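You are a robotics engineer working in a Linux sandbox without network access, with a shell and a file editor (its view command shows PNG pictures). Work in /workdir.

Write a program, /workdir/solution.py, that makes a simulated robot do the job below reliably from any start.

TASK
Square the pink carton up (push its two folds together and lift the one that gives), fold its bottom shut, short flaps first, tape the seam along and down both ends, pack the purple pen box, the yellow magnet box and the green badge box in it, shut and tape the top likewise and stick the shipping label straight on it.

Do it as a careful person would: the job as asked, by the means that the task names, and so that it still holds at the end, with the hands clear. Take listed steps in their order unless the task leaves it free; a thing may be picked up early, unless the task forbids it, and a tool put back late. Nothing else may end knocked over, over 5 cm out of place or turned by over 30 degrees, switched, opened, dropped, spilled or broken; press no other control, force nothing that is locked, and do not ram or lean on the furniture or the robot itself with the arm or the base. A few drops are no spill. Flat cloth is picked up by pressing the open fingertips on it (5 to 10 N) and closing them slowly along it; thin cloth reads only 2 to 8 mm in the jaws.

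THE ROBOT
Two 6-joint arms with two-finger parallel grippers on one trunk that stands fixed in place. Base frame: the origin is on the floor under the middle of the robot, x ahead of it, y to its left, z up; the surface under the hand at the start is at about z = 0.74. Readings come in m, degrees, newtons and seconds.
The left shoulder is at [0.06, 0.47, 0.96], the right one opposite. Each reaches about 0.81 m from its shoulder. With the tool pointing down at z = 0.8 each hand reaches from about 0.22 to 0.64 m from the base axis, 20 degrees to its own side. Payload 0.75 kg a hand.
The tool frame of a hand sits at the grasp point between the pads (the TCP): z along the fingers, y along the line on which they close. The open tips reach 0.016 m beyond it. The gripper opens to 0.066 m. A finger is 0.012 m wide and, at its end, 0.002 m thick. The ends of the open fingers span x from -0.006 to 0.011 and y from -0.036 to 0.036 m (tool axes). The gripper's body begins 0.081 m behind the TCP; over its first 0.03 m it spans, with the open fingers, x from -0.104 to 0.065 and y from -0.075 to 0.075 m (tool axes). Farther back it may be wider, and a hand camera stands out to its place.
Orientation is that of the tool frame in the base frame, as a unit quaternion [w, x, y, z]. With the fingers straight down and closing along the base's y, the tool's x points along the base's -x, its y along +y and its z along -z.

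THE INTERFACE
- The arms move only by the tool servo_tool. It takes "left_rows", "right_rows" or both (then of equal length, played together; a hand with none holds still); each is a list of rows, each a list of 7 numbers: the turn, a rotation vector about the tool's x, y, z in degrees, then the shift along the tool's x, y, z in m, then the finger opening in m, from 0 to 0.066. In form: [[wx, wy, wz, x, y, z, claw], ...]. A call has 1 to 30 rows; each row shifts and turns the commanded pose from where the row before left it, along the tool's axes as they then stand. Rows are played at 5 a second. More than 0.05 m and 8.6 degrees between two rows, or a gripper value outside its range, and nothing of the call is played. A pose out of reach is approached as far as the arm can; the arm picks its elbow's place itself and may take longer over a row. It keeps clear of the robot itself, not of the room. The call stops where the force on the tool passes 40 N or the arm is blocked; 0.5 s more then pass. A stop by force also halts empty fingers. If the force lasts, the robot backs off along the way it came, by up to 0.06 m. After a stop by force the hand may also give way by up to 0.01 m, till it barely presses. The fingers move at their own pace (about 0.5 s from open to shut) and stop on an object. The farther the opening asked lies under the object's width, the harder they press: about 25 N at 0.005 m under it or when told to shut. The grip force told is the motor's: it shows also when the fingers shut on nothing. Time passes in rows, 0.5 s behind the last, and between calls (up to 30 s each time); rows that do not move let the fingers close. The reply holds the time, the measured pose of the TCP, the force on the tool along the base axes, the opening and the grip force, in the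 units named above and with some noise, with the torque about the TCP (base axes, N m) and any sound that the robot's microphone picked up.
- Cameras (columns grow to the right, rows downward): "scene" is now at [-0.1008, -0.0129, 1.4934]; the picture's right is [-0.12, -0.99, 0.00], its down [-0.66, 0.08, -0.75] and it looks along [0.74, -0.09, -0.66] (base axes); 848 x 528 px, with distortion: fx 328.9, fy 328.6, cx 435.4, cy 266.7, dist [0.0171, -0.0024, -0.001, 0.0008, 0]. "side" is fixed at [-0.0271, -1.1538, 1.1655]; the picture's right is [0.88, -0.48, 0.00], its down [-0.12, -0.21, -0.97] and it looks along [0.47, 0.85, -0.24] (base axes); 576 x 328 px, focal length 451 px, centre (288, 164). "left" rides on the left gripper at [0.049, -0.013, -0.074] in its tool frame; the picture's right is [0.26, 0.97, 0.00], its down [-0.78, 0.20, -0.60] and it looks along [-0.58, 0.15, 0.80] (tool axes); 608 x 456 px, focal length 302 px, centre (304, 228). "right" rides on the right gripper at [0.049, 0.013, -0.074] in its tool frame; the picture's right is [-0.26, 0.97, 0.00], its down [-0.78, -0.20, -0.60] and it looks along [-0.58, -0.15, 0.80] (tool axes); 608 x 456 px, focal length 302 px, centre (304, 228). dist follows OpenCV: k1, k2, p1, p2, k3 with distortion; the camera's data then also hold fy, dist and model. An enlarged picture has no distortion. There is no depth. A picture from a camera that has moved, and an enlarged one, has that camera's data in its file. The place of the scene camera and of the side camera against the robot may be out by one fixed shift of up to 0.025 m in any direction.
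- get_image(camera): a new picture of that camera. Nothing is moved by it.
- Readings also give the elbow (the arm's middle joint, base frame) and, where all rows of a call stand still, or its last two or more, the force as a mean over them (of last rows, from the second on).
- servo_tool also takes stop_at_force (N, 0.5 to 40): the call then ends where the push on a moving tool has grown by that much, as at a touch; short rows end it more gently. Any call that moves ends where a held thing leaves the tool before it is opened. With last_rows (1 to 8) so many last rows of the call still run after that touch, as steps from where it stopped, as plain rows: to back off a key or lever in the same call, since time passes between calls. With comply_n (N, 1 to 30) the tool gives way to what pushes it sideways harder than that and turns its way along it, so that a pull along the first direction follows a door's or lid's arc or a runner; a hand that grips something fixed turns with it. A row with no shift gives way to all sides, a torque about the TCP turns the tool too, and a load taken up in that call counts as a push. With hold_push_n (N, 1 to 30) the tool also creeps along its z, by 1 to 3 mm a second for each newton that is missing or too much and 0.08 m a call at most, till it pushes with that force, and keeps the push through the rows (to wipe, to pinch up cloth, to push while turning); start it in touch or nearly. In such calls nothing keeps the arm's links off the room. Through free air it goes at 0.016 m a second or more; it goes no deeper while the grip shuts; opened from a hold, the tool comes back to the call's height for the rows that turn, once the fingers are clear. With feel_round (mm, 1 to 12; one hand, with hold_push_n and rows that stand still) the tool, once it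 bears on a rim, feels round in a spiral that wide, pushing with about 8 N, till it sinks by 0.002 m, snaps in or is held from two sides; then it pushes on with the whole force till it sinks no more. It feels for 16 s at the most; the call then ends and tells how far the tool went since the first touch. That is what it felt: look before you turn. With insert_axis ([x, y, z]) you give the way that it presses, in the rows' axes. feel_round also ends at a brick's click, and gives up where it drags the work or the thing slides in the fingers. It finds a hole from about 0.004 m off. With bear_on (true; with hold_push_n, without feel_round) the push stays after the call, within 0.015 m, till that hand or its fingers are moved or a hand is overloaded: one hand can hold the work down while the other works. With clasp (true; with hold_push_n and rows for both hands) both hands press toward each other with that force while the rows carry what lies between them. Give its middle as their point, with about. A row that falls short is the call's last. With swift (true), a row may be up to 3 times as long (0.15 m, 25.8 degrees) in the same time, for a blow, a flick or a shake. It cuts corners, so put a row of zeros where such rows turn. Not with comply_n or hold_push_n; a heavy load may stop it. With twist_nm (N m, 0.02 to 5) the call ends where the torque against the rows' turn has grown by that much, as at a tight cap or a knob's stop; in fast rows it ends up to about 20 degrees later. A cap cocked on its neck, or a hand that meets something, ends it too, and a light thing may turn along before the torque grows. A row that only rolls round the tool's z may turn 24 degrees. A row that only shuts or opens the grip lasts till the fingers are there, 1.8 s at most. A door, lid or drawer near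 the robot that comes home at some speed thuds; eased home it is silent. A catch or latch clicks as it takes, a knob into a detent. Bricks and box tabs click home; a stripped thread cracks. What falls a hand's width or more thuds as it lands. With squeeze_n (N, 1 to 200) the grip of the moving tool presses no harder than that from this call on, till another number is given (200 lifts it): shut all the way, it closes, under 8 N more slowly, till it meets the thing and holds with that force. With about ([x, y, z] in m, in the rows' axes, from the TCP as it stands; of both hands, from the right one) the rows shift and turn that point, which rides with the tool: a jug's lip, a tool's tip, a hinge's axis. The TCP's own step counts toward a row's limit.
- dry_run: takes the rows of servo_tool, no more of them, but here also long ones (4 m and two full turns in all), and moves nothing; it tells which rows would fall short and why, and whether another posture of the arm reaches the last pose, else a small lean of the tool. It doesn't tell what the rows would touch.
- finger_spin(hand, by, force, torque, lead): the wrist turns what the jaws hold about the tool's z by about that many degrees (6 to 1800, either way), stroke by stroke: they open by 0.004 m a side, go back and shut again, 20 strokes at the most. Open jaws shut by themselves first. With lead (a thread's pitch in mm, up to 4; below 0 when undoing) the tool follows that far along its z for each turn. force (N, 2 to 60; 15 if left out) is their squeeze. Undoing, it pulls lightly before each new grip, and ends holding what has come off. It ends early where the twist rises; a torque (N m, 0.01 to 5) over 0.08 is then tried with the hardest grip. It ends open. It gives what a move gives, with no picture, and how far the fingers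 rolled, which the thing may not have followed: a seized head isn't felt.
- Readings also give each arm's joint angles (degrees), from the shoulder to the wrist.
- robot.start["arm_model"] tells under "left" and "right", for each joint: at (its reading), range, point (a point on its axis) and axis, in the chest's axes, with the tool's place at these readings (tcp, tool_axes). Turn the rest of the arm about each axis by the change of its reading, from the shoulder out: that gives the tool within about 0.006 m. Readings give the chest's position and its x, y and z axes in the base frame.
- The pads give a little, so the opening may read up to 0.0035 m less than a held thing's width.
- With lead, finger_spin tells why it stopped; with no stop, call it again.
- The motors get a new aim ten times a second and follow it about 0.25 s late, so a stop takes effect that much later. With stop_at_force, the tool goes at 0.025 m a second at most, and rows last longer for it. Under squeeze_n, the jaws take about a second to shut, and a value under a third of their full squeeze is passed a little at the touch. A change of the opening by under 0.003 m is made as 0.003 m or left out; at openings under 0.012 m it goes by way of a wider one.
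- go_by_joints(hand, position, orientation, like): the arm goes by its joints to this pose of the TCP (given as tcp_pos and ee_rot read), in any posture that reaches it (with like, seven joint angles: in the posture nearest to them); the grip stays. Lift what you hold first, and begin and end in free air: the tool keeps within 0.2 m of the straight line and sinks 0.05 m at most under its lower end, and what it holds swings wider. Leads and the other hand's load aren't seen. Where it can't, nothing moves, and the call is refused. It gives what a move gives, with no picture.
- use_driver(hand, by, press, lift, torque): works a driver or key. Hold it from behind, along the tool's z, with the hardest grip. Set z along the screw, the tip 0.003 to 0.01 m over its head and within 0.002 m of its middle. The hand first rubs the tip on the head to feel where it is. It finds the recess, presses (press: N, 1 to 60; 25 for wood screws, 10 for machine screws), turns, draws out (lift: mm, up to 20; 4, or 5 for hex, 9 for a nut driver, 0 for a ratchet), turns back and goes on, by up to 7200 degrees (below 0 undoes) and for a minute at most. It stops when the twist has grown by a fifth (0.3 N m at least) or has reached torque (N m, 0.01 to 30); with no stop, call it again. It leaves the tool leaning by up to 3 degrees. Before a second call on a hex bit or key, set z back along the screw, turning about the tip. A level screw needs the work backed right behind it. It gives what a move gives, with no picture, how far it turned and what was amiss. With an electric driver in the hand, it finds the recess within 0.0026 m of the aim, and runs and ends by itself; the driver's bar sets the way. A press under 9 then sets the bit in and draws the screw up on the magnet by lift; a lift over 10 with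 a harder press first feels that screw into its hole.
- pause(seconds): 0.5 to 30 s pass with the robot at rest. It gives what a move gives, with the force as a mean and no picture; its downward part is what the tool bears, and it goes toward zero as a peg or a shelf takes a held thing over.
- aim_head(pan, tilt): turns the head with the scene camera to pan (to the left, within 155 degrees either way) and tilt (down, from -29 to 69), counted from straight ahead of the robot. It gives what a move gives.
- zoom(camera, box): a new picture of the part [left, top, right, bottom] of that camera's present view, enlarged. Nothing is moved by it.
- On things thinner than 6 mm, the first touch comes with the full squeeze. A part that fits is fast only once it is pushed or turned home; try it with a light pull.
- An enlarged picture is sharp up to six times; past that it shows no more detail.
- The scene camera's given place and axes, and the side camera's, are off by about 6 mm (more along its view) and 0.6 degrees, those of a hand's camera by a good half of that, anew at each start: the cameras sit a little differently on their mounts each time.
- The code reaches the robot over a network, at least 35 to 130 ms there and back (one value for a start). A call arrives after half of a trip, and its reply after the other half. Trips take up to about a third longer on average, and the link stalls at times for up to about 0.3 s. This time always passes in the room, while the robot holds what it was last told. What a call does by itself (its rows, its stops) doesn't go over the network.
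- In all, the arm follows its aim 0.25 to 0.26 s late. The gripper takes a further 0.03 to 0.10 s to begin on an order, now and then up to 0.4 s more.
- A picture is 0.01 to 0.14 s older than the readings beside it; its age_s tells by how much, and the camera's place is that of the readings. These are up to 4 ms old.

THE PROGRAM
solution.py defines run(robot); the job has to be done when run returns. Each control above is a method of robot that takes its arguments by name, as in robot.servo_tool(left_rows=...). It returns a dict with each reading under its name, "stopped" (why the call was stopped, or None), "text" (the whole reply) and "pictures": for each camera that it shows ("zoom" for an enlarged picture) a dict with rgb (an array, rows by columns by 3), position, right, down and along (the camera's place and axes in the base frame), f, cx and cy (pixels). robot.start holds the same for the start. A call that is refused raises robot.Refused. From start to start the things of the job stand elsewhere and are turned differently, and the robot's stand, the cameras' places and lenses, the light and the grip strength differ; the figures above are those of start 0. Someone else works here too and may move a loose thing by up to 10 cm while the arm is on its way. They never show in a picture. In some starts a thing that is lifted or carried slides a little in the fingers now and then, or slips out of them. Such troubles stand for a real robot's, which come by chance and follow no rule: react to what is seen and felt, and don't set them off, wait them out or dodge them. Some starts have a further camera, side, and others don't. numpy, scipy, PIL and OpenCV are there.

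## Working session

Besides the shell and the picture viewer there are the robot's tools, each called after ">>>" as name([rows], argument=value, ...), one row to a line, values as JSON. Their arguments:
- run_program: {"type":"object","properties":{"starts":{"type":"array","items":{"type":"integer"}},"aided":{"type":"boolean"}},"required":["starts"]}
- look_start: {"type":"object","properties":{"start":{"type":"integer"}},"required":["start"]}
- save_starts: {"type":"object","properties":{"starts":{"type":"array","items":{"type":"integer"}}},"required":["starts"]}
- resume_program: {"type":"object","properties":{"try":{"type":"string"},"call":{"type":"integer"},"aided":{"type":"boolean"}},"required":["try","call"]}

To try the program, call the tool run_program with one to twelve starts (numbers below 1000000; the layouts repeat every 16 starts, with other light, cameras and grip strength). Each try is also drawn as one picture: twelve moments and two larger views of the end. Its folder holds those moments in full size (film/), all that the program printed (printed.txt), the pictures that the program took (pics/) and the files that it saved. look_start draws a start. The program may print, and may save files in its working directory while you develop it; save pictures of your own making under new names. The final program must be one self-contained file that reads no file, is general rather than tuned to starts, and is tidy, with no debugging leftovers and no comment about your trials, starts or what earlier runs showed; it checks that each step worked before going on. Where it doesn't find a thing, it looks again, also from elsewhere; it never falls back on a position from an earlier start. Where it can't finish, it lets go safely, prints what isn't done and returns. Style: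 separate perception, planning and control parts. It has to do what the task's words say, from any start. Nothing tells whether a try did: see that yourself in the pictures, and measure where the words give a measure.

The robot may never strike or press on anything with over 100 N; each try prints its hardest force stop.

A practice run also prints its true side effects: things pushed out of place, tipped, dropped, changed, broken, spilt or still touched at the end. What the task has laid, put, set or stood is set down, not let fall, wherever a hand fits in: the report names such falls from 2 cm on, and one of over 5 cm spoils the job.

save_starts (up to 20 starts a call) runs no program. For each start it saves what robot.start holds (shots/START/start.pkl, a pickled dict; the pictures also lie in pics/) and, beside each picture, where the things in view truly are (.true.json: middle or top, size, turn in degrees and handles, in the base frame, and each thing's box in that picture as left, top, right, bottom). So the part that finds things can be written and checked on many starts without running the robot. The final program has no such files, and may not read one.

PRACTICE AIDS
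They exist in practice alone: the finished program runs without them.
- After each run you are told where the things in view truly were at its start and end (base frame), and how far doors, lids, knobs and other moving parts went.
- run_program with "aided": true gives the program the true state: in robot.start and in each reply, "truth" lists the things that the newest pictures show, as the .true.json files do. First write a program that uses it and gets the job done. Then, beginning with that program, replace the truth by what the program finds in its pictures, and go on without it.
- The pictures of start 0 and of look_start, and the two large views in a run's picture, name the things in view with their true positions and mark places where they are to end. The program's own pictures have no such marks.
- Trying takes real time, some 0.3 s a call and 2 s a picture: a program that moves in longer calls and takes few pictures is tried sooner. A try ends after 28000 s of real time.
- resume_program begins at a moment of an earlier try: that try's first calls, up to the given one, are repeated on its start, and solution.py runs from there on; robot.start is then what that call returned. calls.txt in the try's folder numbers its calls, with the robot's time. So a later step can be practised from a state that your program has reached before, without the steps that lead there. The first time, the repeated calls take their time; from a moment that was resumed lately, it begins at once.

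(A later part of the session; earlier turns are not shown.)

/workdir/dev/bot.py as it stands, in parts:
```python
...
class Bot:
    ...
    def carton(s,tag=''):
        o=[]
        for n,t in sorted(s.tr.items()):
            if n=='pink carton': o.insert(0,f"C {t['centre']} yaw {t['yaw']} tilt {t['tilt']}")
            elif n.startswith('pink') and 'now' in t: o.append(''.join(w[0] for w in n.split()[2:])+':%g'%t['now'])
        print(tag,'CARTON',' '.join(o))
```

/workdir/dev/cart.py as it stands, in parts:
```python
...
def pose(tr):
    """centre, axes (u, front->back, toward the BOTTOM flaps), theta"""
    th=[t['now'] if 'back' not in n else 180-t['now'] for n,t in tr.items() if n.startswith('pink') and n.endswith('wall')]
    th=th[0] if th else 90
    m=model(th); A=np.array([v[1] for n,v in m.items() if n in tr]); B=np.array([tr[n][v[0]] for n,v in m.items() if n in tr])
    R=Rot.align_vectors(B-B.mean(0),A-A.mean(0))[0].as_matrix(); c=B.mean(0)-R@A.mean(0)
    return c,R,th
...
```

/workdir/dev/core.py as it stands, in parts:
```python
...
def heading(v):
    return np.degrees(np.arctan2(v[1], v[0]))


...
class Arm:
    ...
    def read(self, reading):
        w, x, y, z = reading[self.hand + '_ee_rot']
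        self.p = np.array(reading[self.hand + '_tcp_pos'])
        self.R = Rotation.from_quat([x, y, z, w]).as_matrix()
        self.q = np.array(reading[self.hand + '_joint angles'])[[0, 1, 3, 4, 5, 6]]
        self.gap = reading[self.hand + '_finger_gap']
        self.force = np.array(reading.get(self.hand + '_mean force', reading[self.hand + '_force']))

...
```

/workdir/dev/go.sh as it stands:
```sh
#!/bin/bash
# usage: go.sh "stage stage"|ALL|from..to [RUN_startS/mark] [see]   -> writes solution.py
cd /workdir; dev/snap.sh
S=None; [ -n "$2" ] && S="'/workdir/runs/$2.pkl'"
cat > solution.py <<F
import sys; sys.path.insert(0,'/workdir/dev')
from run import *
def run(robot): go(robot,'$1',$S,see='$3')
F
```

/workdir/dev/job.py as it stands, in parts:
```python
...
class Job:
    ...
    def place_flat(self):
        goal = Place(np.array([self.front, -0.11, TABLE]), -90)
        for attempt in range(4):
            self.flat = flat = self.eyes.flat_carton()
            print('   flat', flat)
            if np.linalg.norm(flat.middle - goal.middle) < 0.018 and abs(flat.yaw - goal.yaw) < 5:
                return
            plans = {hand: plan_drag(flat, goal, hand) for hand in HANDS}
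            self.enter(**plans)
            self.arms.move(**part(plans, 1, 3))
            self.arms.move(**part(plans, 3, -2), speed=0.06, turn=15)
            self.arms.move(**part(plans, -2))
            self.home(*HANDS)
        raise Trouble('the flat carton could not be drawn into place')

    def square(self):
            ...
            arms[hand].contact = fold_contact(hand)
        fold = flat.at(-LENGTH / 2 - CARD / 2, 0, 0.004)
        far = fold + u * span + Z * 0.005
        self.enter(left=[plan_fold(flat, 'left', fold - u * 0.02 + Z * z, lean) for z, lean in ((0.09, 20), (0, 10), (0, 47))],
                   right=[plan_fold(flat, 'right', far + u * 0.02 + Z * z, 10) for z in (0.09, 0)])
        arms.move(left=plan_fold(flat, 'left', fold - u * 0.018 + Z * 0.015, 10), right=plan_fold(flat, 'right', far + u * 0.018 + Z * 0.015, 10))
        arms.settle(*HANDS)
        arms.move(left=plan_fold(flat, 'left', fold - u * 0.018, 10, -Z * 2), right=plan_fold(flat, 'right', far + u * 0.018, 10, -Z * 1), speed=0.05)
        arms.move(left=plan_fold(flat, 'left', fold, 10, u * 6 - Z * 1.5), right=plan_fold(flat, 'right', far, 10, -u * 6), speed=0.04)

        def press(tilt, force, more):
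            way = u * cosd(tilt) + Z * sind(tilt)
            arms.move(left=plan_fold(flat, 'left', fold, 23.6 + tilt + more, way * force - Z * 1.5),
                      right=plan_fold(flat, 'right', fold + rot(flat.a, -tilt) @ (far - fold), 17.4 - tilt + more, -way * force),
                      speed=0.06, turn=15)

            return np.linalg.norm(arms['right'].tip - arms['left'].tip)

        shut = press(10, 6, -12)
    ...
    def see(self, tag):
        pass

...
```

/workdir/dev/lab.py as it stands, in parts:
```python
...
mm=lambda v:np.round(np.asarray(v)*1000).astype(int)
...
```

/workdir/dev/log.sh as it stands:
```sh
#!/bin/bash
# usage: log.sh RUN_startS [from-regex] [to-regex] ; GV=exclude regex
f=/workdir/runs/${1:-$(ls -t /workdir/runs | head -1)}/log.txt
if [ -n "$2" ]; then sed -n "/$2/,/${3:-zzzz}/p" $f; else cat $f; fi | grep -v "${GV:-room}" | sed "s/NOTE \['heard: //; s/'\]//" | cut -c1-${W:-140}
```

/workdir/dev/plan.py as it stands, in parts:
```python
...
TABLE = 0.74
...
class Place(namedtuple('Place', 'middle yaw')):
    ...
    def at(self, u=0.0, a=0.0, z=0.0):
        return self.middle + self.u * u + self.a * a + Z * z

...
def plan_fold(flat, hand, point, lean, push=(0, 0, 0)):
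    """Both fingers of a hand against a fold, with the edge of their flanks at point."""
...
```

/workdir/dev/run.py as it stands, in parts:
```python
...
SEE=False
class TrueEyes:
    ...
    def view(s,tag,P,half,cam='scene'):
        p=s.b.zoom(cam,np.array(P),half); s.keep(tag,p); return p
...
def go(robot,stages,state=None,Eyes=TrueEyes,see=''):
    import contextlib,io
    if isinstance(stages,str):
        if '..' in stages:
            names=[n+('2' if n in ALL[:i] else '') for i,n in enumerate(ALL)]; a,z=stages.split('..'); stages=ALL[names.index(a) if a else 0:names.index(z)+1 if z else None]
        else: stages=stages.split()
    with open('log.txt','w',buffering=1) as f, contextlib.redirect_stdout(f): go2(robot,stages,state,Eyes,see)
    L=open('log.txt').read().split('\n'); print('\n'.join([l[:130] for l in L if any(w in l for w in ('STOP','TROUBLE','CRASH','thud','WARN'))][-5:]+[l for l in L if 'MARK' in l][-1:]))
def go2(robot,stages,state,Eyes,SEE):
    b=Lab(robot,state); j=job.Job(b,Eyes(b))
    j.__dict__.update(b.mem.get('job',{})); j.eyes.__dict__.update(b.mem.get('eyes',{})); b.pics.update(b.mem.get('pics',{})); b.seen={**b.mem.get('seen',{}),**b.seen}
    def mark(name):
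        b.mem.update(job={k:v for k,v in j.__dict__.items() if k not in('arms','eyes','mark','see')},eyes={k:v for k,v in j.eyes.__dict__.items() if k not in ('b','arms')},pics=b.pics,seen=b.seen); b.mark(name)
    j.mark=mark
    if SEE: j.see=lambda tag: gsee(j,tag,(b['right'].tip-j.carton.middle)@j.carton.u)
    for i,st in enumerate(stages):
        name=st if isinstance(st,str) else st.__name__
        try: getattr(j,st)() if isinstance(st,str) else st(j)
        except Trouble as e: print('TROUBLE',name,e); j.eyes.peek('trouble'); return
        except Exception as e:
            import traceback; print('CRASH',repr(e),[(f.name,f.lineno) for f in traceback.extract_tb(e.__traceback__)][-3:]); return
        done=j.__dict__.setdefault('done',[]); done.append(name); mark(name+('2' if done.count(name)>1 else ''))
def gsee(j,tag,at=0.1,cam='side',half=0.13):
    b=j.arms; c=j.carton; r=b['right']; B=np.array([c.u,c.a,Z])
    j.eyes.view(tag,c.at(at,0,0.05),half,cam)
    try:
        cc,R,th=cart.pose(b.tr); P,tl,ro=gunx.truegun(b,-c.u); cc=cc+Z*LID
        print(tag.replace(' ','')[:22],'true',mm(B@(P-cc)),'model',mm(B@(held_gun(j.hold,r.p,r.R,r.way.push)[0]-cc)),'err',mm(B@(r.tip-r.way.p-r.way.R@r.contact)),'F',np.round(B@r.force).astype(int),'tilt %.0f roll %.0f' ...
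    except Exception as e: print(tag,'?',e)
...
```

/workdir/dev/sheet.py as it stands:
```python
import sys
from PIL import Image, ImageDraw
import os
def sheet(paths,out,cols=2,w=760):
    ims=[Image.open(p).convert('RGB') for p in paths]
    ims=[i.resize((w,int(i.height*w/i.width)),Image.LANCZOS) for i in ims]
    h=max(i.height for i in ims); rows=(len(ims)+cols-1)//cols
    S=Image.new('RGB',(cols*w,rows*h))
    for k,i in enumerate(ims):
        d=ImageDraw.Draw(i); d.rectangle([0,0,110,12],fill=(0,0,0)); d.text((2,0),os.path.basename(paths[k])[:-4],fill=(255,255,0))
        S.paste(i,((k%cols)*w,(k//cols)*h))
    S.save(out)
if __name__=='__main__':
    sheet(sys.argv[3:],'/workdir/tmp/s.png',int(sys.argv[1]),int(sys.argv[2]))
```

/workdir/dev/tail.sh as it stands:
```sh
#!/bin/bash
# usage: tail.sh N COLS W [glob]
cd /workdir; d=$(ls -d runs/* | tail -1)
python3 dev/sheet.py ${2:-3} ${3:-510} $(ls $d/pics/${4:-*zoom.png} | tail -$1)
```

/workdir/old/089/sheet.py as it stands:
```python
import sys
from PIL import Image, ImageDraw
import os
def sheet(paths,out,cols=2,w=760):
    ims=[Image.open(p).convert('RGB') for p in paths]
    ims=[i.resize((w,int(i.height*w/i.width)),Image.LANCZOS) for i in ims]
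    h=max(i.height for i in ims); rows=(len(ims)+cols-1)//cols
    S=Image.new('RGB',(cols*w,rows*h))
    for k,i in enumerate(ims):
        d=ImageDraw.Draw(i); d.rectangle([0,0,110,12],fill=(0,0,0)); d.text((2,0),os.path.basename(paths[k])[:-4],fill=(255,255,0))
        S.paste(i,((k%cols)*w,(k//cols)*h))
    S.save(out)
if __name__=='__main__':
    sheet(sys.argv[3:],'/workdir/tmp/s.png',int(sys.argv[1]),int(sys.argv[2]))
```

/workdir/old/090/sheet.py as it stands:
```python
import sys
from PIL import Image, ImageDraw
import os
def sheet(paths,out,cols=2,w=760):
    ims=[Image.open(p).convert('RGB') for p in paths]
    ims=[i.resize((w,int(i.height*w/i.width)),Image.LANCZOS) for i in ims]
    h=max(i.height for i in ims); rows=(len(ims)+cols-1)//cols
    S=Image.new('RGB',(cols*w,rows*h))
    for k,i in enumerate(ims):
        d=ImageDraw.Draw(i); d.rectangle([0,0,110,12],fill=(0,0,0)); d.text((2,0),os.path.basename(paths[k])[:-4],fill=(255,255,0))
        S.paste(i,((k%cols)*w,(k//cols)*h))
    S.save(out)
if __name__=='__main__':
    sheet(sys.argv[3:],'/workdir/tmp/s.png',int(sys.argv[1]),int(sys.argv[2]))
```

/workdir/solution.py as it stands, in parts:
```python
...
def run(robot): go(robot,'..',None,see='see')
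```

>>> run_program(starts=[0,5,12,14], aided=true)

```text
start 0: the program ran to its end; ended at 256 s after 143 calls; force stops 0; side effects: order carton is still touched; order carton back is still touched; order carton back bottom is still touched; order carton front bottom is still touched; picture: runs/091_start0/film.png
truly, at the start (base frame, m): pink carton middle [0.484, -0.111, 0.742], turned -94.0 degrees; purple pen box middle [0.449, 0.227, 0.755], turned 104.0 degrees; pink carton inside top [0.44, -0.108, 0.828], turned -94.0 degrees; yellow magnet box middle [0.347, 0.117, 0.756], turned 147.0 degrees; green badge box middle [0.484, 0.087, 0.758], turned -165.0 degrees; shipping label middle [0.653, 0.113, 0.815], turned -112.0 degrees; pink carton back bottom flap middle [0.379, -0.274, 0.752], turned to 0.0 degrees (shut 90.0, open 0.0); pink carton front bottom flap middle [0.39, -0.104, 0.742], turned to 0.0 degrees (shut 90.0, open 0.0); pink carton left bottom flap middle [0.397, -0.069, 0.749], turned to 0.0 degrees (shut 90.0, open 0.0); pink carton right bottom flap middle [0.38, -0.309, 0.745], turned to -0.0 degrees (shut 90.0, open 0.0); pink carton back wall middle [0.473, -0.28, 0.752], turned to 178.0 degrees (shut 90.0, open 0.0); pink carton left wall middle [0.486, -0.076, 0.749], turned to 2.0 degrees (shut 90.0, open 0.0); pink carton right wall middle [0.47, -0.315, 0.745], turned to 2.0 degrees (shut 90.0, open 0.0); pink carton back top flap middle [0.566, -0.286, 0.752], turned to 0.0 degrees (shut 90.0, open 0.0); pink carton left top flap middle [0.576, -0.082, 0.749], turned to 0.0 degrees (shut 90.0, open 0.0); pink carton front top flap middle [0.578, -0.117, 0.742], turned to 0.0 degrees (shut 90.0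, open 0.0)
truly, at the end (base frame, m): pink carton middle [0.456, -0.187, 0.876], turned -25.0 degrees; purple pen box middle [0.466, 0.275, 0.755], turned 166.0 degrees; pink carton inside top [0.492, -0.111, 0.925], turned -25.0 degrees; yellow magnet box middle [0.46, 0.376, 0.756], turned 166.0 degrees; green badge box middle [0.374, 0.424, 0.758], turned 166.0 degrees; shipping label middle [0.653, 0.113, 0.815], turned -112.0 degrees; pink carton left bottom flap middle [0.423, -0.079, 0.921], turned to 98.5 degrees (shut 90.0, open 0.0); pink carton left wall middle [0.386, -0.058, 0.881], turned to 87.7 degrees (shut 90.0, open 0.0); pink carton back bottom flap middle [0.538, -0.029, 0.979], turned to -12.6 degrees (shut 90.0, open 0.0); pink carton front bottom flap middle [0.452, -0.194, 0.97], turned to -3.1 degrees (shut 90.0, open 0.0); pink carton back wall middle [0.536, -0.033, 0.886], turned to 92.3 degrees (shut 90.0, open 0.0); pink carton left top flap middle [0.388, -0.053, 0.791], turned to -0.0 degrees (shut 90.0, open 0.0); pink carton front top flap middle [0.458, -0.181, 0.783], turned to 1.7 degrees (shut 90.0, open 0.0); pink carton back top flap middle [0.538, -0.029, 0.792], turned to 1.2 degrees (shut 90.0, open 0.0); pink carton right bottom flap middle [0.567, -0.144, 0.924], turned to 95.1 degrees (shut 90.0, open 0.0); pink carton right wall middle [0.606, -0.162, 0.881], turned to 87.7 degrees (shut 90.0, open 0.0)
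truly, parts that move: pink carton back bottom flap turns from 90 (shut) to 0 (open) degrees: 0 at the start, -39.6 to 0 on the way, -12.6 at the end; pink carton front bottom flap turns from 90 (shut) to 0 (open) degrees: 0 at the start, -42.3 to 4 on the way, -3.1 at the end; pink carton left bottom flap turns from 90 (shut) to 0 (open) degrees: 0 at the start, 0 to 161.9 on the way, 98.5 at the end; pink carton right bottom flap turns from 90 (shut) to 0 (open) degrees: -0 at the start, -0 to 155.8 on the way, 95.1 at the end; pink carton back wall turns from 90 (shut) to 0 (open) degrees: 178 at the start, 45 to 178 on the way, 92.3 at the end; pink carton left wall turns from 90 (shut) to 0 (open) degrees: 2 at the start, 2 to 135 on the way, 87.7 at the end; pink carton right wall turns from 90 (shut) to 0 (open) degrees: 2 at the start, 2 to 135 on the way, 87.7 at the end; pink carton back top flap turns from 90 (shut) to 0 (open) degrees: 0 at the start, -0.5 to 2.8 on the way, 1.2 at the end
TROUBLE shut_long the left arm does not reach [0.52  0.022 0.975]
MARK to_work call 132 t 240.7

start 5: the program ran to its end; ended at 145 s after 98 calls; force stops 0; side effects: none; picture: runs/091_start5/film.png
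truly, at the start (base frame, m): pink carton middle [0.401, -0.122, 0.742], turned -82.0 degrees; purple pen box middle [0.436, 0.176, 0.755], turned -10.0 degrees; pink carton inside top [0.357, -0.128, 0.828], turned -82.0 degrees; yellow magnet box middle [0.483, 0.081, 0.756], turned -35.0 degrees; green badge box middle [0.449, 0.291, 0.758], turned 64.0 degrees; shipping label middle [0.629, 0.096, 0.815], turned -72.0 degrees; pink carton left bottom flap middle [0.307, -0.1, 0.749], turned to 0.0 degrees (shut 90.0, open 0.0); pink carton front bottom flap middle [0.308, -0.135, 0.742], turned to 0.0 degrees (shut 90.0, open 0.0); pink carton left wall middle [0.396, -0.087, 0.749], turned to 2.0 degrees (shut 90.0, open 0.0); pink carton back bottom flap middle [0.332, -0.303, 0.752], turned to 0.0 degrees (shut 90.0, open 0.0); pink carton back wall middle [0.425, -0.29, 0.752], turned to 178.0 degrees (shut 90.0, open 0.0); pink carton left top flap middle [0.485, -0.074, 0.749], turned to 0.0 degrees (shut 90.0, open 0.0); pink carton front top flap middle [0.494, -0.108, 0.742], turned to 0.0 degrees (shut 90.0, open 0.0); pink carton right bottom flap middle [0.341, -0.337, 0.745], turned to -0.0 degrees (shut 90.0, open 0.0); pink carton right wall middle [0.43, -0.325, 0.745], turned to 2.0 degrees (shut 90.0, open 0.0); pink carton back top flap middle [0.518, -0.276, 0.752], turned to 0.0 degrees (shut 90.0, open 0.0)
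truly, at the end (base frame, m): pink carton middle [0.337, 0.493, 0.742], turned -87.0 degrees; purple pen box middle [0.432, 0.313, 0.755], turned -27.0 degrees; pink carton inside top [0.293, 0.491, 0.829], turned -87.0 degrees; yellow magnet box middle [0.361, 0.301, 0.756], turned -27.0 degrees; green badge box middle [0.435, 0.26, 0.758], turned 63.0 degrees; shipping label middle [0.629, 0.096, 0.815], turned -72.0 degrees; pink carton back top flap middle [0.432, 0.47, 0.912], turned to 1.3 degrees (shut 90.0, open 0.0); pink carton back wall middle [0.338, 0.466, 0.913], turned to 99.4 degrees (shut 90.0, open 0.0); pink carton back bottom flap middle [0.245, 0.462, 0.914], turned to -1.0 degrees (shut 90.0, open 0.0); pink carton left top flap middle [0.422, 0.605, 0.828], turned to 1.4 degrees (shut 90.0, open 0.0); pink carton left wall middle [0.332, 0.601, 0.828], turned to 80.6 degrees (shut 90.0, open 0.0); pink carton left bottom flap middle [0.243, 0.592, 0.827], turned to 6.7 degrees (shut 90.0, open 0.0); pink carton right top flap middle [0.433, 0.363, 0.827], turned to 0.7 degrees (shut 90.0, open 0.0); pink carton right wall middle [0.343, 0.358, 0.827], turned to 80.6 degrees (shut 90.0, open 0.0); pink carton front top flap middle [0.431, 0.498, 0.743], turned to 1.0 degrees (shut 90.0, open 0.0); pink carton right bottom flap middle [0.254, 0.354, 0.827], turned to 0.4 degrees (shut 90.0, open 0.0)
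truly, parts that move: pink carton left bottom flap turns from 90 (shut) to 0 (open) degrees: 0 at the start, -0.1 to 6.7 on the way, 6.7 at the end; pink carton front bottom flap turns from 90 (shut) to 0 (open) degrees: 0 at the start, 0 to 2 on the way, 1.4 at the end; pink carton left wall turns from 90 (shut) to 0 (open) degrees: 2 at the start, 2 to 135 on the way, 80.6 at the end; pink carton back bottom flap turns from 90 (shut) to 0 (open) degrees: 0 at the start, -1 to 0.1 on the way, -1 at the end; pink carton back wall turns from 90 (shut) to 0 (open) degrees: 178 at the start, 45 to 178 on the way, 99.4 at the end; pink carton left top flap turns from 90 (shut) to 0 (open) degrees: 0 at the start, 0 to 1.4 on the way, 1.4 at the end; pink carton front top flap turns from 90 (shut) to 0 (open) degrees: 0 at the start, 0 to 1.1 on the way, 1 at the end; pink carton right bottom flap turns from 90 (shut) to 0 (open) degrees: -0 at the start, -0 to 0.4 on the way, 0.4 at the end
   STOP stopped in row 3 (right hand): the arm was blocked (hand on something outside); the commanded pose is now the measured one
   STOP stopped in row 11 (right hand): the arm was blocked (hand on something outside); the commanded pose is now the measured on
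   STOP stopped (left hand): the arm was blocked; the commanded pose is now the measured one
   NOTE ['the left forearm leant on something, up to 46 N', 'heard: thud', 'hardest press of base, trunk or arm so far: 39 N']
TROUBLE to_side the left arm was stopped on its way
MARK stand_up call 95 t 142.4

start 12: the program ran to its end; ended at 743 s after 405 calls; force stops 3, the hardest at 44 N; side effects: order carton back is still touched; order gun is still touched; picture: runs/091_start12/film.png
truly, at the start (base frame, m): pink carton middle [0.475, -0.061, 0.742], turned -91.0 degrees; purple pen box middle [0.539, 0.237, 0.755], turned -154.0 degrees; pink carton inside top [0.43, -0.06, 0.828], turned -91.0 degrees; yellow magnet box middle [0.369, 0.138, 0.756], turned -79.0 degrees; green badge box middle [0.468, 0.104, 0.758], turned -173.0 degrees; shipping label middle [0.707, 0.169, 0.815], turned -59.0 degrees; pink carton left bottom flap middle [0.386, -0.024, 0.749], turned to 0.0 degrees (shut 90.0, open 0.0); pink carton front bottom flap middle [0.381, -0.059, 0.742], turned to 0.0 degrees (shut 90.0, open 0.0); pink carton back bottom flap middle [0.377, -0.229, 0.752], turned to 0.0 degrees (shut 90.0, open 0.0); pink carton left wall middle [0.476, -0.026, 0.749], turned to 2.0 degrees (shut 90.0, open 0.0); pink carton right bottom flap middle [0.38, -0.264, 0.745], turned to -0.0 degrees (shut 90.0, open 0.0); pink carton back wall middle [0.471, -0.231, 0.752], turned to 178.0 degrees (shut 90.0, open 0.0); pink carton left top flap middle [0.566, -0.028, 0.749], turned to 0.0 degrees (shut 90.0, open 0.0); pink carton front top flap middle [0.569, -0.064, 0.742], turned to 0.0 degrees (shut 90.0, open 0.0); pink carton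 back top flap middle [0.564, -0.234, 0.752], turned to 0.0 degrees (shut 90.0, open 0.0); label feeder middle [0.729, 0.182, 0.777], turned -59.0 degrees
truly, at the end (base frame, m): pink carton middle [0.412, -0.207, 0.794], turned -124.0 degrees; purple pen box middle [0.329, -0.197, 0.762], turned -112.0 degrees; pink carton inside top [0.342, -0.159, 0.748], turned -124.0 degrees; yellow magnet box middle [0.257, -0.207, 0.761], turned 58.0 degrees; green badge box middle [0.482, 0.343, 0.758], turned 159.0 degrees; shipping label middle [0.707, 0.169, 0.815], turned -59.0 degrees; pink carton back top flap middle [0.264, -0.116, 0.885], turned to 1.6 degrees (shut 90.0, open 0.0); pink carton back wall middle [0.265, -0.116, 0.791], turned to 92.3 degrees (shut 90.0, open 0.0); teal tape gun middle [0.543, -0.214, 0.941], turned 160.0 degrees; pink carton left top flap middle [0.404, -0.061, 0.884], turned to 1.2 degrees (shut 90.0, open 0.0); pink carton back bottom flap middle [0.302, -0.14, 0.741], turned to 90.0 degrees (shut 90.0, open 0.0); pink carton left wall middle [0.407, -0.06, 0.794], turned to 87.7 degrees (shut 90.0, open 0.0); pink carton left bottom flap middle [0.385, -0.097, 0.747], turned to 89.8 degrees (shut 90.0, open 0.0); pink carton front bottom flap middle [0.378, -0.183, 0.743], turned to 90.1 degrees (shut 90.0, open 0.0); pink carton right top flap middle [0.277, -0.248, 0.878], turned to 22.7 degrees (shut 90.0, open 0.0); pink carton right bottom flap middle [0.295, -0.226, 0.745], turned to 89.8 degrees (shut 90.0, open 0.0)
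truly, parts that move: pink carton left bottom flap turns from 90 (shut) to 0 (open) degrees: 0 at the start, -0.9 to 151 on the way, 89.8 at the end; pink carton front bottom flap turns from 90 (shut) to 0 (open) degrees: 0 at the start, -35.8 to 90.3 on the way, 90.1 at the end; pink carton back bottom flap turns from 90 (shut) to 0 (open) degrees: 0 at the start, -41.2 to 90.4 on the way, 90 at the end; pink carton left wall turns from 90 (shut) to 0 (open) degrees: 2 at the start, 2 to 135 on the way, 87.7 at the end; pink carton right bottom flap turns from 90 (shut) to 0 (open) degrees: -0 at the start, -0 to 156.1 on the way, 89.8 at the end; pink carton back wall turns from 90 (shut) to 0 (open) degrees: 178 at the start, 45 to 178 on the way, 92.3 at the end; pink carton left top flap turns from 90 (shut) to 0 (open) degrees: 0 at the start, 0 to 2.4 on the way, 1.2 at the end; pink carton front top flap turns from 90 (shut) to 0 (open) degrees: 0 at the start, -10.7 to 6.8 on the way, 0.7 at the end
/workdir/dev/cart.py:17: UserWarning: Optimal rotation is not uniquely or poorly defined for the given sets of vectors.
  R=Rot.align_vectors(B-B.mean(0),A-A.mean(0))[0].as_matrix(); c=B.mean(0)-R@A.mean(0)
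   STOP stopped in row 14 (right hand): the arm was blocked (hand on something outside); the commanded pose is now the measured on
   STOP stopped in row 8 (right hand): the arm was blocked (hand on something outside); the commanded pose is now the measured one
   STOP stopped in row 12 (left hand): the force on the tool passed its limit at 42 N (the readings are from after the stop); the 
   STOP stopped in row 7 (left hand): the force on the tool passed its limit at 44 N (the readings are from after the stop); the c
TROUBLE tape_far_end the tape does not take on the far end
MARK take_gun2 call 376 t 712.9

start 14: the program ran to its end; ended at 112 s after 80 calls; force stops 0; side effects: none; picture: runs/091_start14/film.png
truly, at the start (base frame, m): pink carton middle [0.505, -0.141, 0.742], turned -89.0 degrees; purple pen box middle [0.379, 0.194, 0.755], turned -136.0 degrees; pink carton inside top [0.46, -0.142, 0.828], turned -89.0 degrees; yellow magnet box middle [0.391, 0.042, 0.756], turned -74.0 degrees; green badge box middle [0.498, 0.21, 0.758], turned -166.0 degrees; shipping label middle [0.623, 0.123, 0.815], turned -118.0 degrees; pink carton left bottom flap middle [0.415, -0.107, 0.749], turned to 0.0 degrees (shut 90.0, open 0.0); pink carton front bottom flap middle [0.411, -0.142, 0.742], turned to 0.0 degrees (shut 90.0, open 0.0); pink carton back bottom flap middle [0.413, -0.312, 0.752], turned to 0.0 degrees (shut 90.0, open 0.0); pink carton left wall middle [0.504, -0.106, 0.749], turned to 2.0 degrees (shut 90.0, open 0.0); pink carton right bottom flap middle [0.417, -0.347, 0.745], turned to -0.0 degrees (shut 90.0, open 0.0); label feeder middle [0.646, 0.111, 0.777], turned -118.0 degrees; pink carton back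 wall middle [0.507, -0.311, 0.752], turned to 178.0 degrees (shut 90.0, open 0.0); pink carton right wall middle [0.507, -0.346, 0.745], turned to 2.0 degrees (shut 90.0, open 0.0); pink carton left top flap middle [0.594, -0.105, 0.749], turned to 0.0 degrees (shut 90.0, open 0.0); pink carton front top flap middle [0.599, -0.14, 0.742], turned to 0.0 degrees (shut 90.0, open 0.0)
truly, at the end (base frame, m): pink carton middle [0.41, -0.146, 0.742], turned -88.0 degrees; purple pen box middle [0.497, 0.422, 0.755], turned 164.0 degrees; pink carton inside top [0.366, -0.148, 0.828], turned -88.0 degrees; yellow magnet box middle [0.384, 0.274, 0.756], turned -14.0 degrees; green badge box middle [0.503, 0.323, 0.758], turned 165.0 degrees; shipping label middle [0.623, 0.123, 0.815], turned -118.0 degrees; pink carton right bottom flap middle [0.329, -0.354, 0.745], turned to -0.0 degrees (shut 90.0, open 0.0); pink carton back bottom flap middle [0.324, -0.32, 0.751], turned to 0.2 degrees (shut 90.0, open 0.0); teal tape gun middle [0.494, -0.516, 0.769], turned 10.0 degrees; pink carton right wall middle [0.419, -0.351, 0.745], turned to 2.0 degrees (shut 90.0, open 0.0); pink carton back wall middle [0.417, -0.316, 0.752], turned to 178.0 degrees (shut 90.0, open 0.0); pink carton back top flap middle [0.511, -0.312, 0.751], turned to 0.2 degrees (shut 90.0, open 0.0)
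truly, parts that move: pink carton left bottom flap turns from 90 (shut) to 0 (open) degrees: 0 at the start, 0 to 0 on the way, 0 at the end; pink carton front bottom flap turns from 90 (shut) to 0 (open) degrees: 0 at the start, 0 to 0 on the way, 0 at the end; pink carton back bottom flap turns from 90 (shut) to 0 (open) degrees: 0 at the start, 0 to 0.2 on the way, 0.2 at the end; pink carton left wall turns from 90 (shut) to 0 (open) degrees: 2 at the start, 2 to 2 on the way, 2 at the end; pink carton right bottom flap turns from 90 (shut) to 0 (open) degrees: -0 at the start, -0 to -0 on the way, -0 at the end; pink carton back wall turns from 90 (shut) to 0 (open) degrees: 178 at the start, 178 to 178 on the way, 178 at the end; pink carton right wall turns from 90 (shut) to 0 (open) degrees: 2 at the start, 2 to 2 on the way, 2 at the end; pink carton left top flap turns from 90 (shut) to 0 (open) degrees: 0 at the start, 0 to 0 on the way, 0 at the end
TROUBLE stand_up the tube is not square
MARK overbend call 78 t 111.9
```

```bash
cd /workdir; echo == 0; dev/log.sh 091_start0 "MARK to_work"; echo == 14; dev/log.sh 091_start14 "MARK clear"; echo == 5;  dev/log.sh 091_start5 "MARK clear" "MARK stand"
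```

```text
== 0
MARK to_work call 132 t 240.7
carton C [ 385 -106  876] hd -24 e [ 0. -0.  1.] th 88 fb:-14 lb:99 rb:95
wedge    L [422  -6 962] err [-2 -1  1] dq [ 0.1  0.1 -0.   0.2  0.2  0.3] F [-2  3  0] gap 40 q [  35   42   70   76   70 -107]
wedge C [ 381 -110  876] hd -22 e [-0. -0.  1.] th 88 bb:-13 fb:-14 lb:99 rb:95
first    L [452  16 959] err [28 21 -2] dq [-3.3  0.4 -0.4 -0.1 -0.2  0.6] F [1 8 0] gap 40 q [  32   42   70   76   69 -106]
first    R [ 348 -145  925] err [ -3 -14 -20] dq [-0.6  1.3  1.3 -1.4  1.3  0.8] F [-6 -9  3] gap 40 q [ 44   6 113  15  39 -31]
carton C [ 500 -115  888] hd -28 e [-0.07 -0.13  0.99] th 88 bb:-13 fb:4 lb:98 rb:95
TROUBLE shut_long the left arm does not reach [0.52  0.022 0.975]
trouble C [ 496 -110  881] hd -25 e [-0.02 -0.05  1.  ] th 88 bb:-13 fb:-3 lb:98 rb:95
== 14
MARK clear_table call 41 t 54.9
   flat Place(middle=array([ 0.505, -0.141,  0.74 ]), yaw=np.float64(-89.39582454173885))
   flat Place(middle=array([ 0.408, -0.111,  0.74 ]), yaw=np.float64(-88.37920412591116))
MARK place_flat call 52 t 72.5
MARK square call 66 t 91.1
92       L [391 -50 762] err [-15 -15   4] dq [ 1.9  0.1 -0.6  0.7  0.3 -0.1] F [-2  3  1] gap 66 q [  48   52   79   75   31 -103]
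92       R [ 411 -302  915] err [-2  6 -8] dq [ 0.7  1.   0.   0.6 -0.7  0.5] F [4 2 0] gap 66 q [ 40  26  90 -29  90 134]
92 C [ 414 -231  747] hd -88 e [-1.   -0.04 -0.  ] th 2 
106      R [ 408 -271  908] err [-4  2 -9] dq [ 0.2  0.7  0.6  0.9 -0.5  0.2] F [-2 -3  0] gap 66 q [ 43  30  85 -27  93 136]
106 C [ 414 -231  747] hd -88 e [-1.   -0.04 -0.  ] th 2 
over     R [ 408 -205  860] err [-2 -4 -7] dq [-0.4  0.5  0.5  0.8 -0.2  0. ] F [-3 -3  0] gap 66 q [ 48  43  71 -24  96 141]
over C [ 414 -231  747] hd -88 e [-1.   -0.04 -0.  ] th 2 
free C [ 414 -231  747] hd -87 e [-1.   -0.04 -0.  ] th 2 
MARK overbend call 78 t 111.9
tube C [ 414 -231  747] hd -87 e [-1.   -0.04 -0.  ] th 2 
TROUBLE stand_up the tube is not square
trouble C [ 414 -231  747] hd -87 e [-1.   -0.04 -0.  ] th 2 
== 5
MARK clear_table call 29 t 41.7
   flat Place(middle=array([ 0.401, -0.122,  0.74 ]), yaw=np.float64(-81.8904444917839))
   flat Place(middle=array([ 0.405, -0.112,  0.74 ]), yaw=np.float64(-88.09228914625912))
MARK place_flat call 40 t 58.1
MARK square call 63 t 86.3
92       L [399 -42 761] err [-3 -5  3] dq [ 0.6 -0.1 -0.4 -0.1 -0.1  0.9] F [-1  8  4] gap 66 q [  48   52   80   75   30 -103]
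92       R [ 409 -296  923] err [-3  5  0] dq [ 0.7  0.3 -0.5  0.2  0.5  0.1] F [-2 -4  5] gap 66 q [ 41  25  89 -29  92 134]
92 C [ 412 -169  832] hd -83 e [-0.99 -0.12  0.  ] th 96 
106      R [ 405 -256  915] err [-5  9 -2] dq [ 1.   0.1 -0.1  0.8 -0.3 -0.2] F [-2 -1  7] gap 66 q [ 44  30  83 -27  94 136]
106 C [ 409 -149  824] hd -83 e [-0.99 -0.12 -0.  ] th 109 
over     R [ 409 -198  873] err [ 1 -5  7] dq [-0.5 -0.5 -0.2 -0.2  1.1  0.2] F [-6 -8 15] gap 66 q [ 49  43  69 -25  98 141]
over C [ 417 -121  803] hd -84 e [-0.99 -0.11  0.  ] th 135 
free C [ 420 -183  828] hd -85 e [-1.   -0.09 -0.  ] th 90 
MARK overbend call 75 t 107.5
tube C [ 420 -183  828] hd -85 e [-1.   -0.09 -0.  ] th 90 
   bear ('left', 'right') 14
   bear ('left', 'right') 13
   bear ('left', 'right') 10
clasp    L [403 -87 846] err [-8 -9  5] dq [ 1.2 -0.  -0.8 -0.1 -0.3  0.4] F [-1  6  3] gap 50 q [  48   52   81  119   43 -139]
clasp    R [ 424 -275  843] err [-5 13  2] dq [ 2.  -0.1  0.   0.5  0.2 -0.1] F [ 2 -2 -2] gap 50 q [   0   40  111   78   80 -150]
clasp C [ 416 -197  875] hd -86 e [-1.   -0.06  0.  ] th 30 
   STOP stopped in row 3 (right hand): the arm was blocked (hand on something outside); the commanded pose is now the measured one
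low      L [379  64 926] err [0 0 0] dq [0. 0. 0. 0. 0. 0.] F [-1  2  1] gap 50 q [ 40  32 123 146  73 -77]
low      R [ 473 -243  909] err [0 0 0] dq [0. 0. 0. 0. 0. 0.] F [ 4 -2 -2] gap 50 q [  4  45  92  84  96 -48]
low C [408 -61 867] hd -74 e [-0.96 -0.28 -0.  ] th 101 
   STOP stopped in row 11 (right hand): the arm was blocked (hand on something outside); the commanded pose is now the measured one
down     L [378  65 926] err [0 0 0] dq [0. 0. 0. 0. 0. 0.] F [-2  3  5] gap 49 q [ 40  33 123 148  77 -78]
down     R [ 478 -241  911] err [0 0 0] dq [0. 0. 0. 0. 0. 0.] F [ 1 -1  0] gap 50 q [  4  46  90  84  97 -50]
down C [409 -60 870] hd -73 e [-0.95 -0.3  -0.  ] th 100 
MARK stand_up call 95 t 142.4
```

```bash
cd /workdir; python3 dev/sheet.py 4 390 $(ls runs/091_start0/pics/*zoom.png | tail -4) $(ls runs/091_start14/pics/*zoom.png | tail -7 | head -4) $(ls runs/091_start5/pics/*zoom.png | tail -11 | head -8)
```

```text
(no output)
```

View /workdir/tmp/s.png

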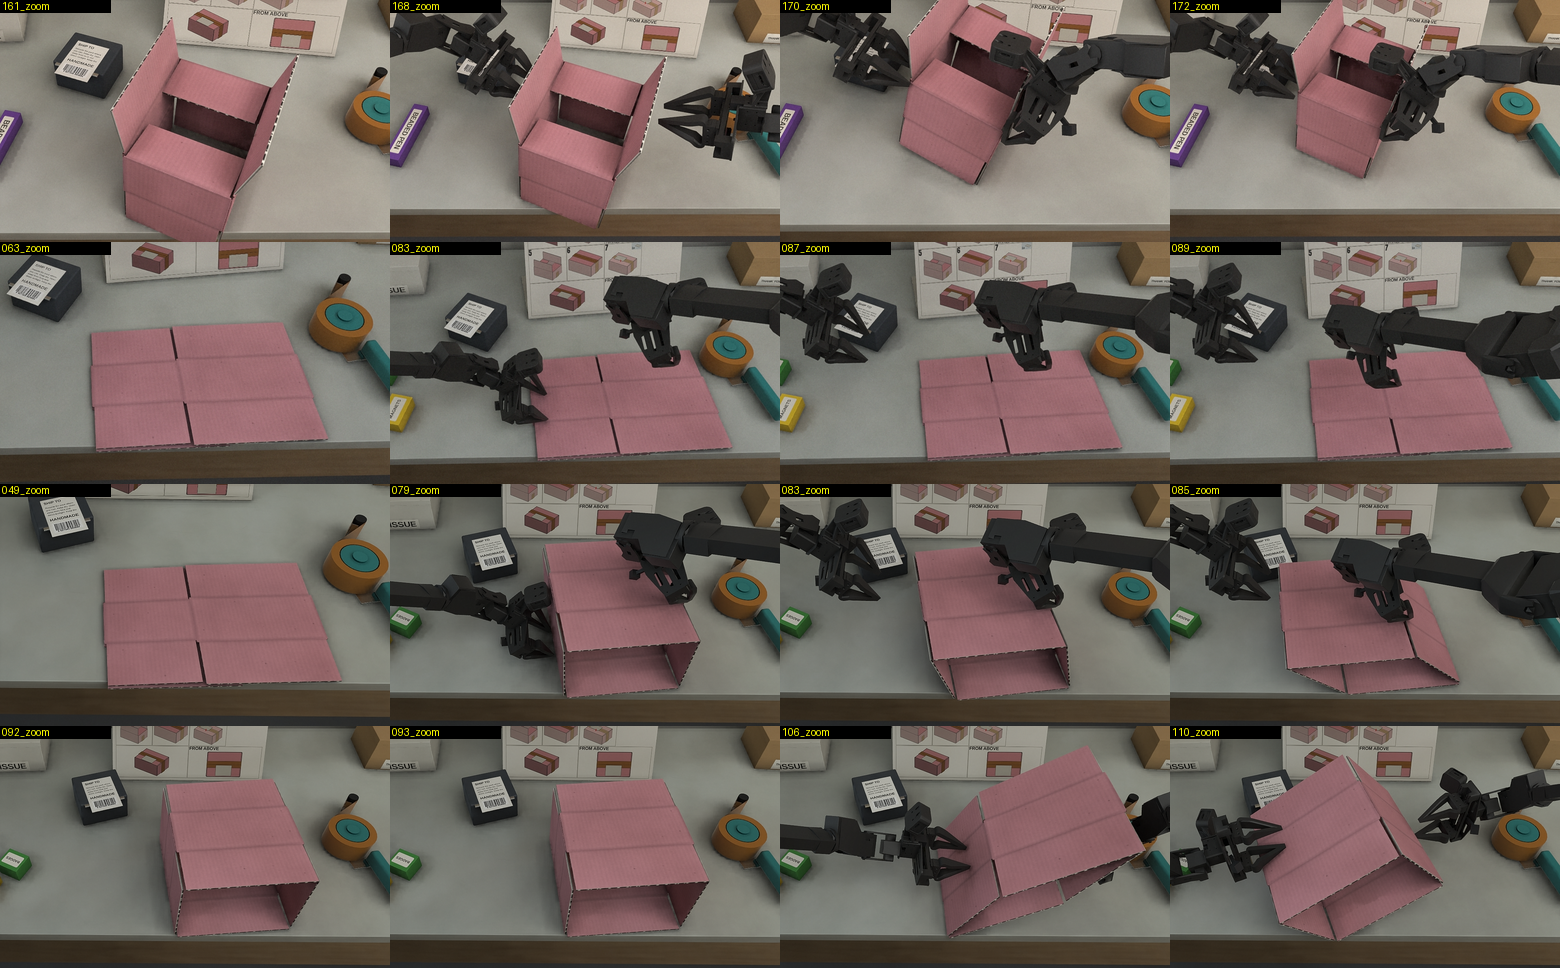

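```bash
cd /workdir
python3 - <<'E'
s=open('/workdir/dev/job.py').read()
s=s.replace("""                      speed=0.06, turn=15)

            return""","""                      speed=0.06, turn=15)
            self.see(('press', tilt, force, more))
            return""")
s=s.replace("""u * 6 - Z * 1.5), right=plan_fold(flat, 'right', far, 10, -u * 6), speed=0.04)
""","""u * 6 - Z * 1.5), right=plan_fold(flat, 'right', far, 10, -u * 6), speed=0.04)
        self.see(('touch',))
""")
open('/workdir/dev/job.py','w').write(s)
s=open('/workdir/dev/run.py').read()
s=s.replace("    if SEE: j.see=lambda tag: gsee(j,tag,(b['right'].tip-j.carton.middle)@j.carton.u)\n","    if SEE: j.see=lambda tag: gsee(j,tag,(b['right'].tip-j.carton.middle)@j.carton.u) if isinstance(tag,str) else fsee(j,tag)\n")
s+='''
def fsee(j,tag):
    b=j.arms; f=j.flat; B=np.array([f.u,f.a,Z]); l,r=b['left'],b['right']
    j.eyes.view('sq',f.at(0.085,0,0.03),0.2)
    c,R,th=cart.pose(b.tr); t=np.radians(th); d=R@[np.cos(t),np.sin(t),0]
    lf=c-R[:,0]*0.122-d*0.087; rf=c+R[:,0]*0.122+d*0.087
    print(*tag,'th %.1f'%th,'L-fold',mm(B@(l.tip-lf)),'R-fold',mm(B@(r.tip-rf)),'foldz',mm([lf[2]-TABLE,rf[2]-TABLE]),'du',mm((lf-f.at(-.122))@f.u),'hd %.0f'%(heading(R[:,0])-f.yaw),'F',np.round(B@l.force).astype(int),np.round(B@r.force).astype(int),'d',mm(np.linalg.norm(l.tip-r.tip)))
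'''
open('/workdir/dev/run.py','w').write(s)
E
dev/go.sh square 091_start14/place_flat see
```

```text
(no output)
```

>>> resume_program(try="091_start14", call=52, aided=true)

```text
start 14: the program ran to its end; ended at 96 s after 25 calls; force stops 1, the hardest at 44 N; side effects: none; picture: runs/092_start14/film.png
truly, at the start (base frame, m): pink carton middle [0.505, -0.141, 0.742], turned -89.0 degrees; purple pen box middle [0.379, 0.194, 0.755], turned -136.0 degrees; pink carton inside top [0.46, -0.142, 0.828], turned -89.0 degrees; yellow magnet box middle [0.391, 0.042, 0.756], turned -74.0 degrees; green badge box middle [0.498, 0.21, 0.758], turned -166.0 degrees; shipping label middle [0.623, 0.123, 0.815], turned -118.0 degrees; pink carton left bottom flap middle [0.415, -0.107, 0.749], turned to 0.0 degrees (shut 90.0, open 0.0); pink carton front bottom flap middle [0.411, -0.142, 0.742], turned to 0.0 degrees (shut 90.0, open 0.0); pink carton back bottom flap middle [0.413, -0.312, 0.752], turned to 0.0 degrees (shut 90.0, open 0.0); pink carton left wall middle [0.504, -0.106, 0.749], turned to 2.0 degrees (shut 90.0, open 0.0); pink carton right bottom flap middle [0.417, -0.347, 0.745], turned to -0.0 degrees (shut 90.0, open 0.0); label feeder middle [0.646, 0.111, 0.777], turned -118.0 degrees; pink carton back wall middle [0.507, -0.311, 0.752], turned to 178.0 degrees (shut 90.0, open 0.0); pink carton right wall middle [0.507, -0.346, 0.745], turned to 2.0 degrees (shut 90.0, open 0.0); pink carton left top flap middle [0.594, -0.105, 0.749], turned to 0.0 degrees (shut 90.0, open 0.0); pink carton front top flap middle [0.599, -0.14, 0.742], turned to 0.0 degrees (shut 90.0, open 0.0)
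truly, at the end (base frame, m): pink carton middle [0.429, -0.122, 0.742], turned -89.0 degrees; purple pen box middle [0.497, 0.422, 0.755], turned 164.0 degrees; pink carton inside top [0.384, -0.123, 0.829], turned -89.0 degrees; yellow magnet box middle [0.384, 0.274, 0.756], turned -14.0 degrees; green badge box middle [0.503, 0.323, 0.758], turned 165.0 degrees; shipping label middle [0.623, 0.123, 0.815], turned -118.0 degrees; pink carton left wall middle [0.429, -0.087, 0.749], turned to 2.0 degrees (shut 90.0, open 0.0); pink carton left bottom flap middle [0.339, -0.088, 0.749], turned to -1.1 degrees (shut 90.0, open 0.0); pink carton front bottom flap middle [0.335, -0.123, 0.742], turned to 0.3 degrees (shut 90.0, open 0.0); pink carton left top flap middle [0.519, -0.086, 0.749], turned to 0.4 degrees (shut 90.0, open 0.0); pink carton front top flap middle [0.523, -0.121, 0.742], turned to -0.2 degrees (shut 90.0, open 0.0); pink carton back wall middle [0.431, -0.292, 0.752], turned to 178.0 degrees (shut 90.0, open 0.0); pink carton right wall middle [0.431, -0.327, 0.745], turned to 2.0 degrees (shut 90.0, open 0.0); pink carton back bottom flap middle [0.337, -0.293, 0.751], turned to 0.2 degrees (shut 90.0, open 0.0); pink carton right bottom flap middle [0.341, -0.328, 0.745], turned to 0.1 degrees (shut 90.0, open 0.0); pink carton back top flap middle [0.525, -0.291, 0.751], turned to 0.5 degrees (shut 90.0, open 0.0)
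truly, parts that move: pink carton left bottom flap turns from 90 (shut) to 0 (open) degrees: 0 at the start, -1.1 to 0.9 on the way, -1.1 at the end; pink carton front bottom flap turns from 90 (shut) to 0 (open) degrees: 0 at the start, -0.7 to 0.3 on the way, 0.3 at the end; pink carton back bottom flap turns from 90 (shut) to 0 (open) degrees: 0 at the start, 0 to 0.2 on the way, 0.2 at the end; pink carton left wall turns from 90 (shut) to 0 (open) degrees: 2 at the start, 2 to 2.1 on the way, 2 at the end; pink carton right bottom flap turns from 90 (shut) to 0 (open) degrees: -0 at the start, -0 to 0.1 on the way, 0.1 at the end; pink carton back wall turns from 90 (shut) to 0 (open) degrees: 178 at the start, 178 to 178 on the way, 178 at the end; pink carton right wall turns from 90 (shut) to 0 (open) degrees: 2 at the start, 2 to 2 on the way, 2 at the end; pink carton left top flap turns from 90 (shut) to 0 (open) degrees: 0 at the start, 0 to 0.4 on the way, 0.4 at the end
   STOP stopped in row 2 (left hand): the force on the tool passed its limit at 44 N (the readings are from after the stop); the c
MARK square call 77 t 96.3
```

```bash
cd /workdir; dev/log.sh; dev/tail.sh 6 3 510
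```

```text
touch th 2.0 L-fold [ 14 -19   6] R-fold [-1  3  3] foldz [ 4 10] du 1 hd -1 F [-5 -3  2] [11  0 12] d 403
press 10 6 -12 th 2.0 L-fold [ 15 -20   8] R-fold [-3  0  1] foldz [ 3 79] du -3 hd -2 F [-4  0  3] [ 7 -1 -2] d 399
press 12 9 -9 th 2.0 L-fold [ 15 -20  10] R-fold [-3 -1  0] foldz [ 3 93] du -3 hd -2 F [-10   0   5] [12 -2  0] d 398
press 12 9 -6 th 2.0 L-fold [ 15 -20  11] R-fold [-3  0  0] foldz [ 2 95] du -4 hd -2 F [-10   1   2] [13  2  1] d 397
press 12 9 -3 th 2.1 L-fold [ 16 -20  12] R-fold [-4  1  2] foldz [ 3 92] du -4 hd -2 F [-9  1  4] [12  3  2] d 396
press 12 9 0 th 2.0 L-fold [ 23 -21  14] R-fold [-3  2  2] foldz [ 3 92] du -8 hd -2 F [-3  2  3] [6 3 0] d 390
press 12 9 3 th 2.0 L-fold [ 41 -22  19] R-fold [-3  3  4] foldz [ 3 92] du -18 hd -1 F [-2  1  1] [ 4  3 -1] d 372
   STOP stopped in row 2 (left hand): the force on the tool passed its limit at 44 N (the readings are from after the stop); the commanded p
MARK square call 77 t 96.3
```

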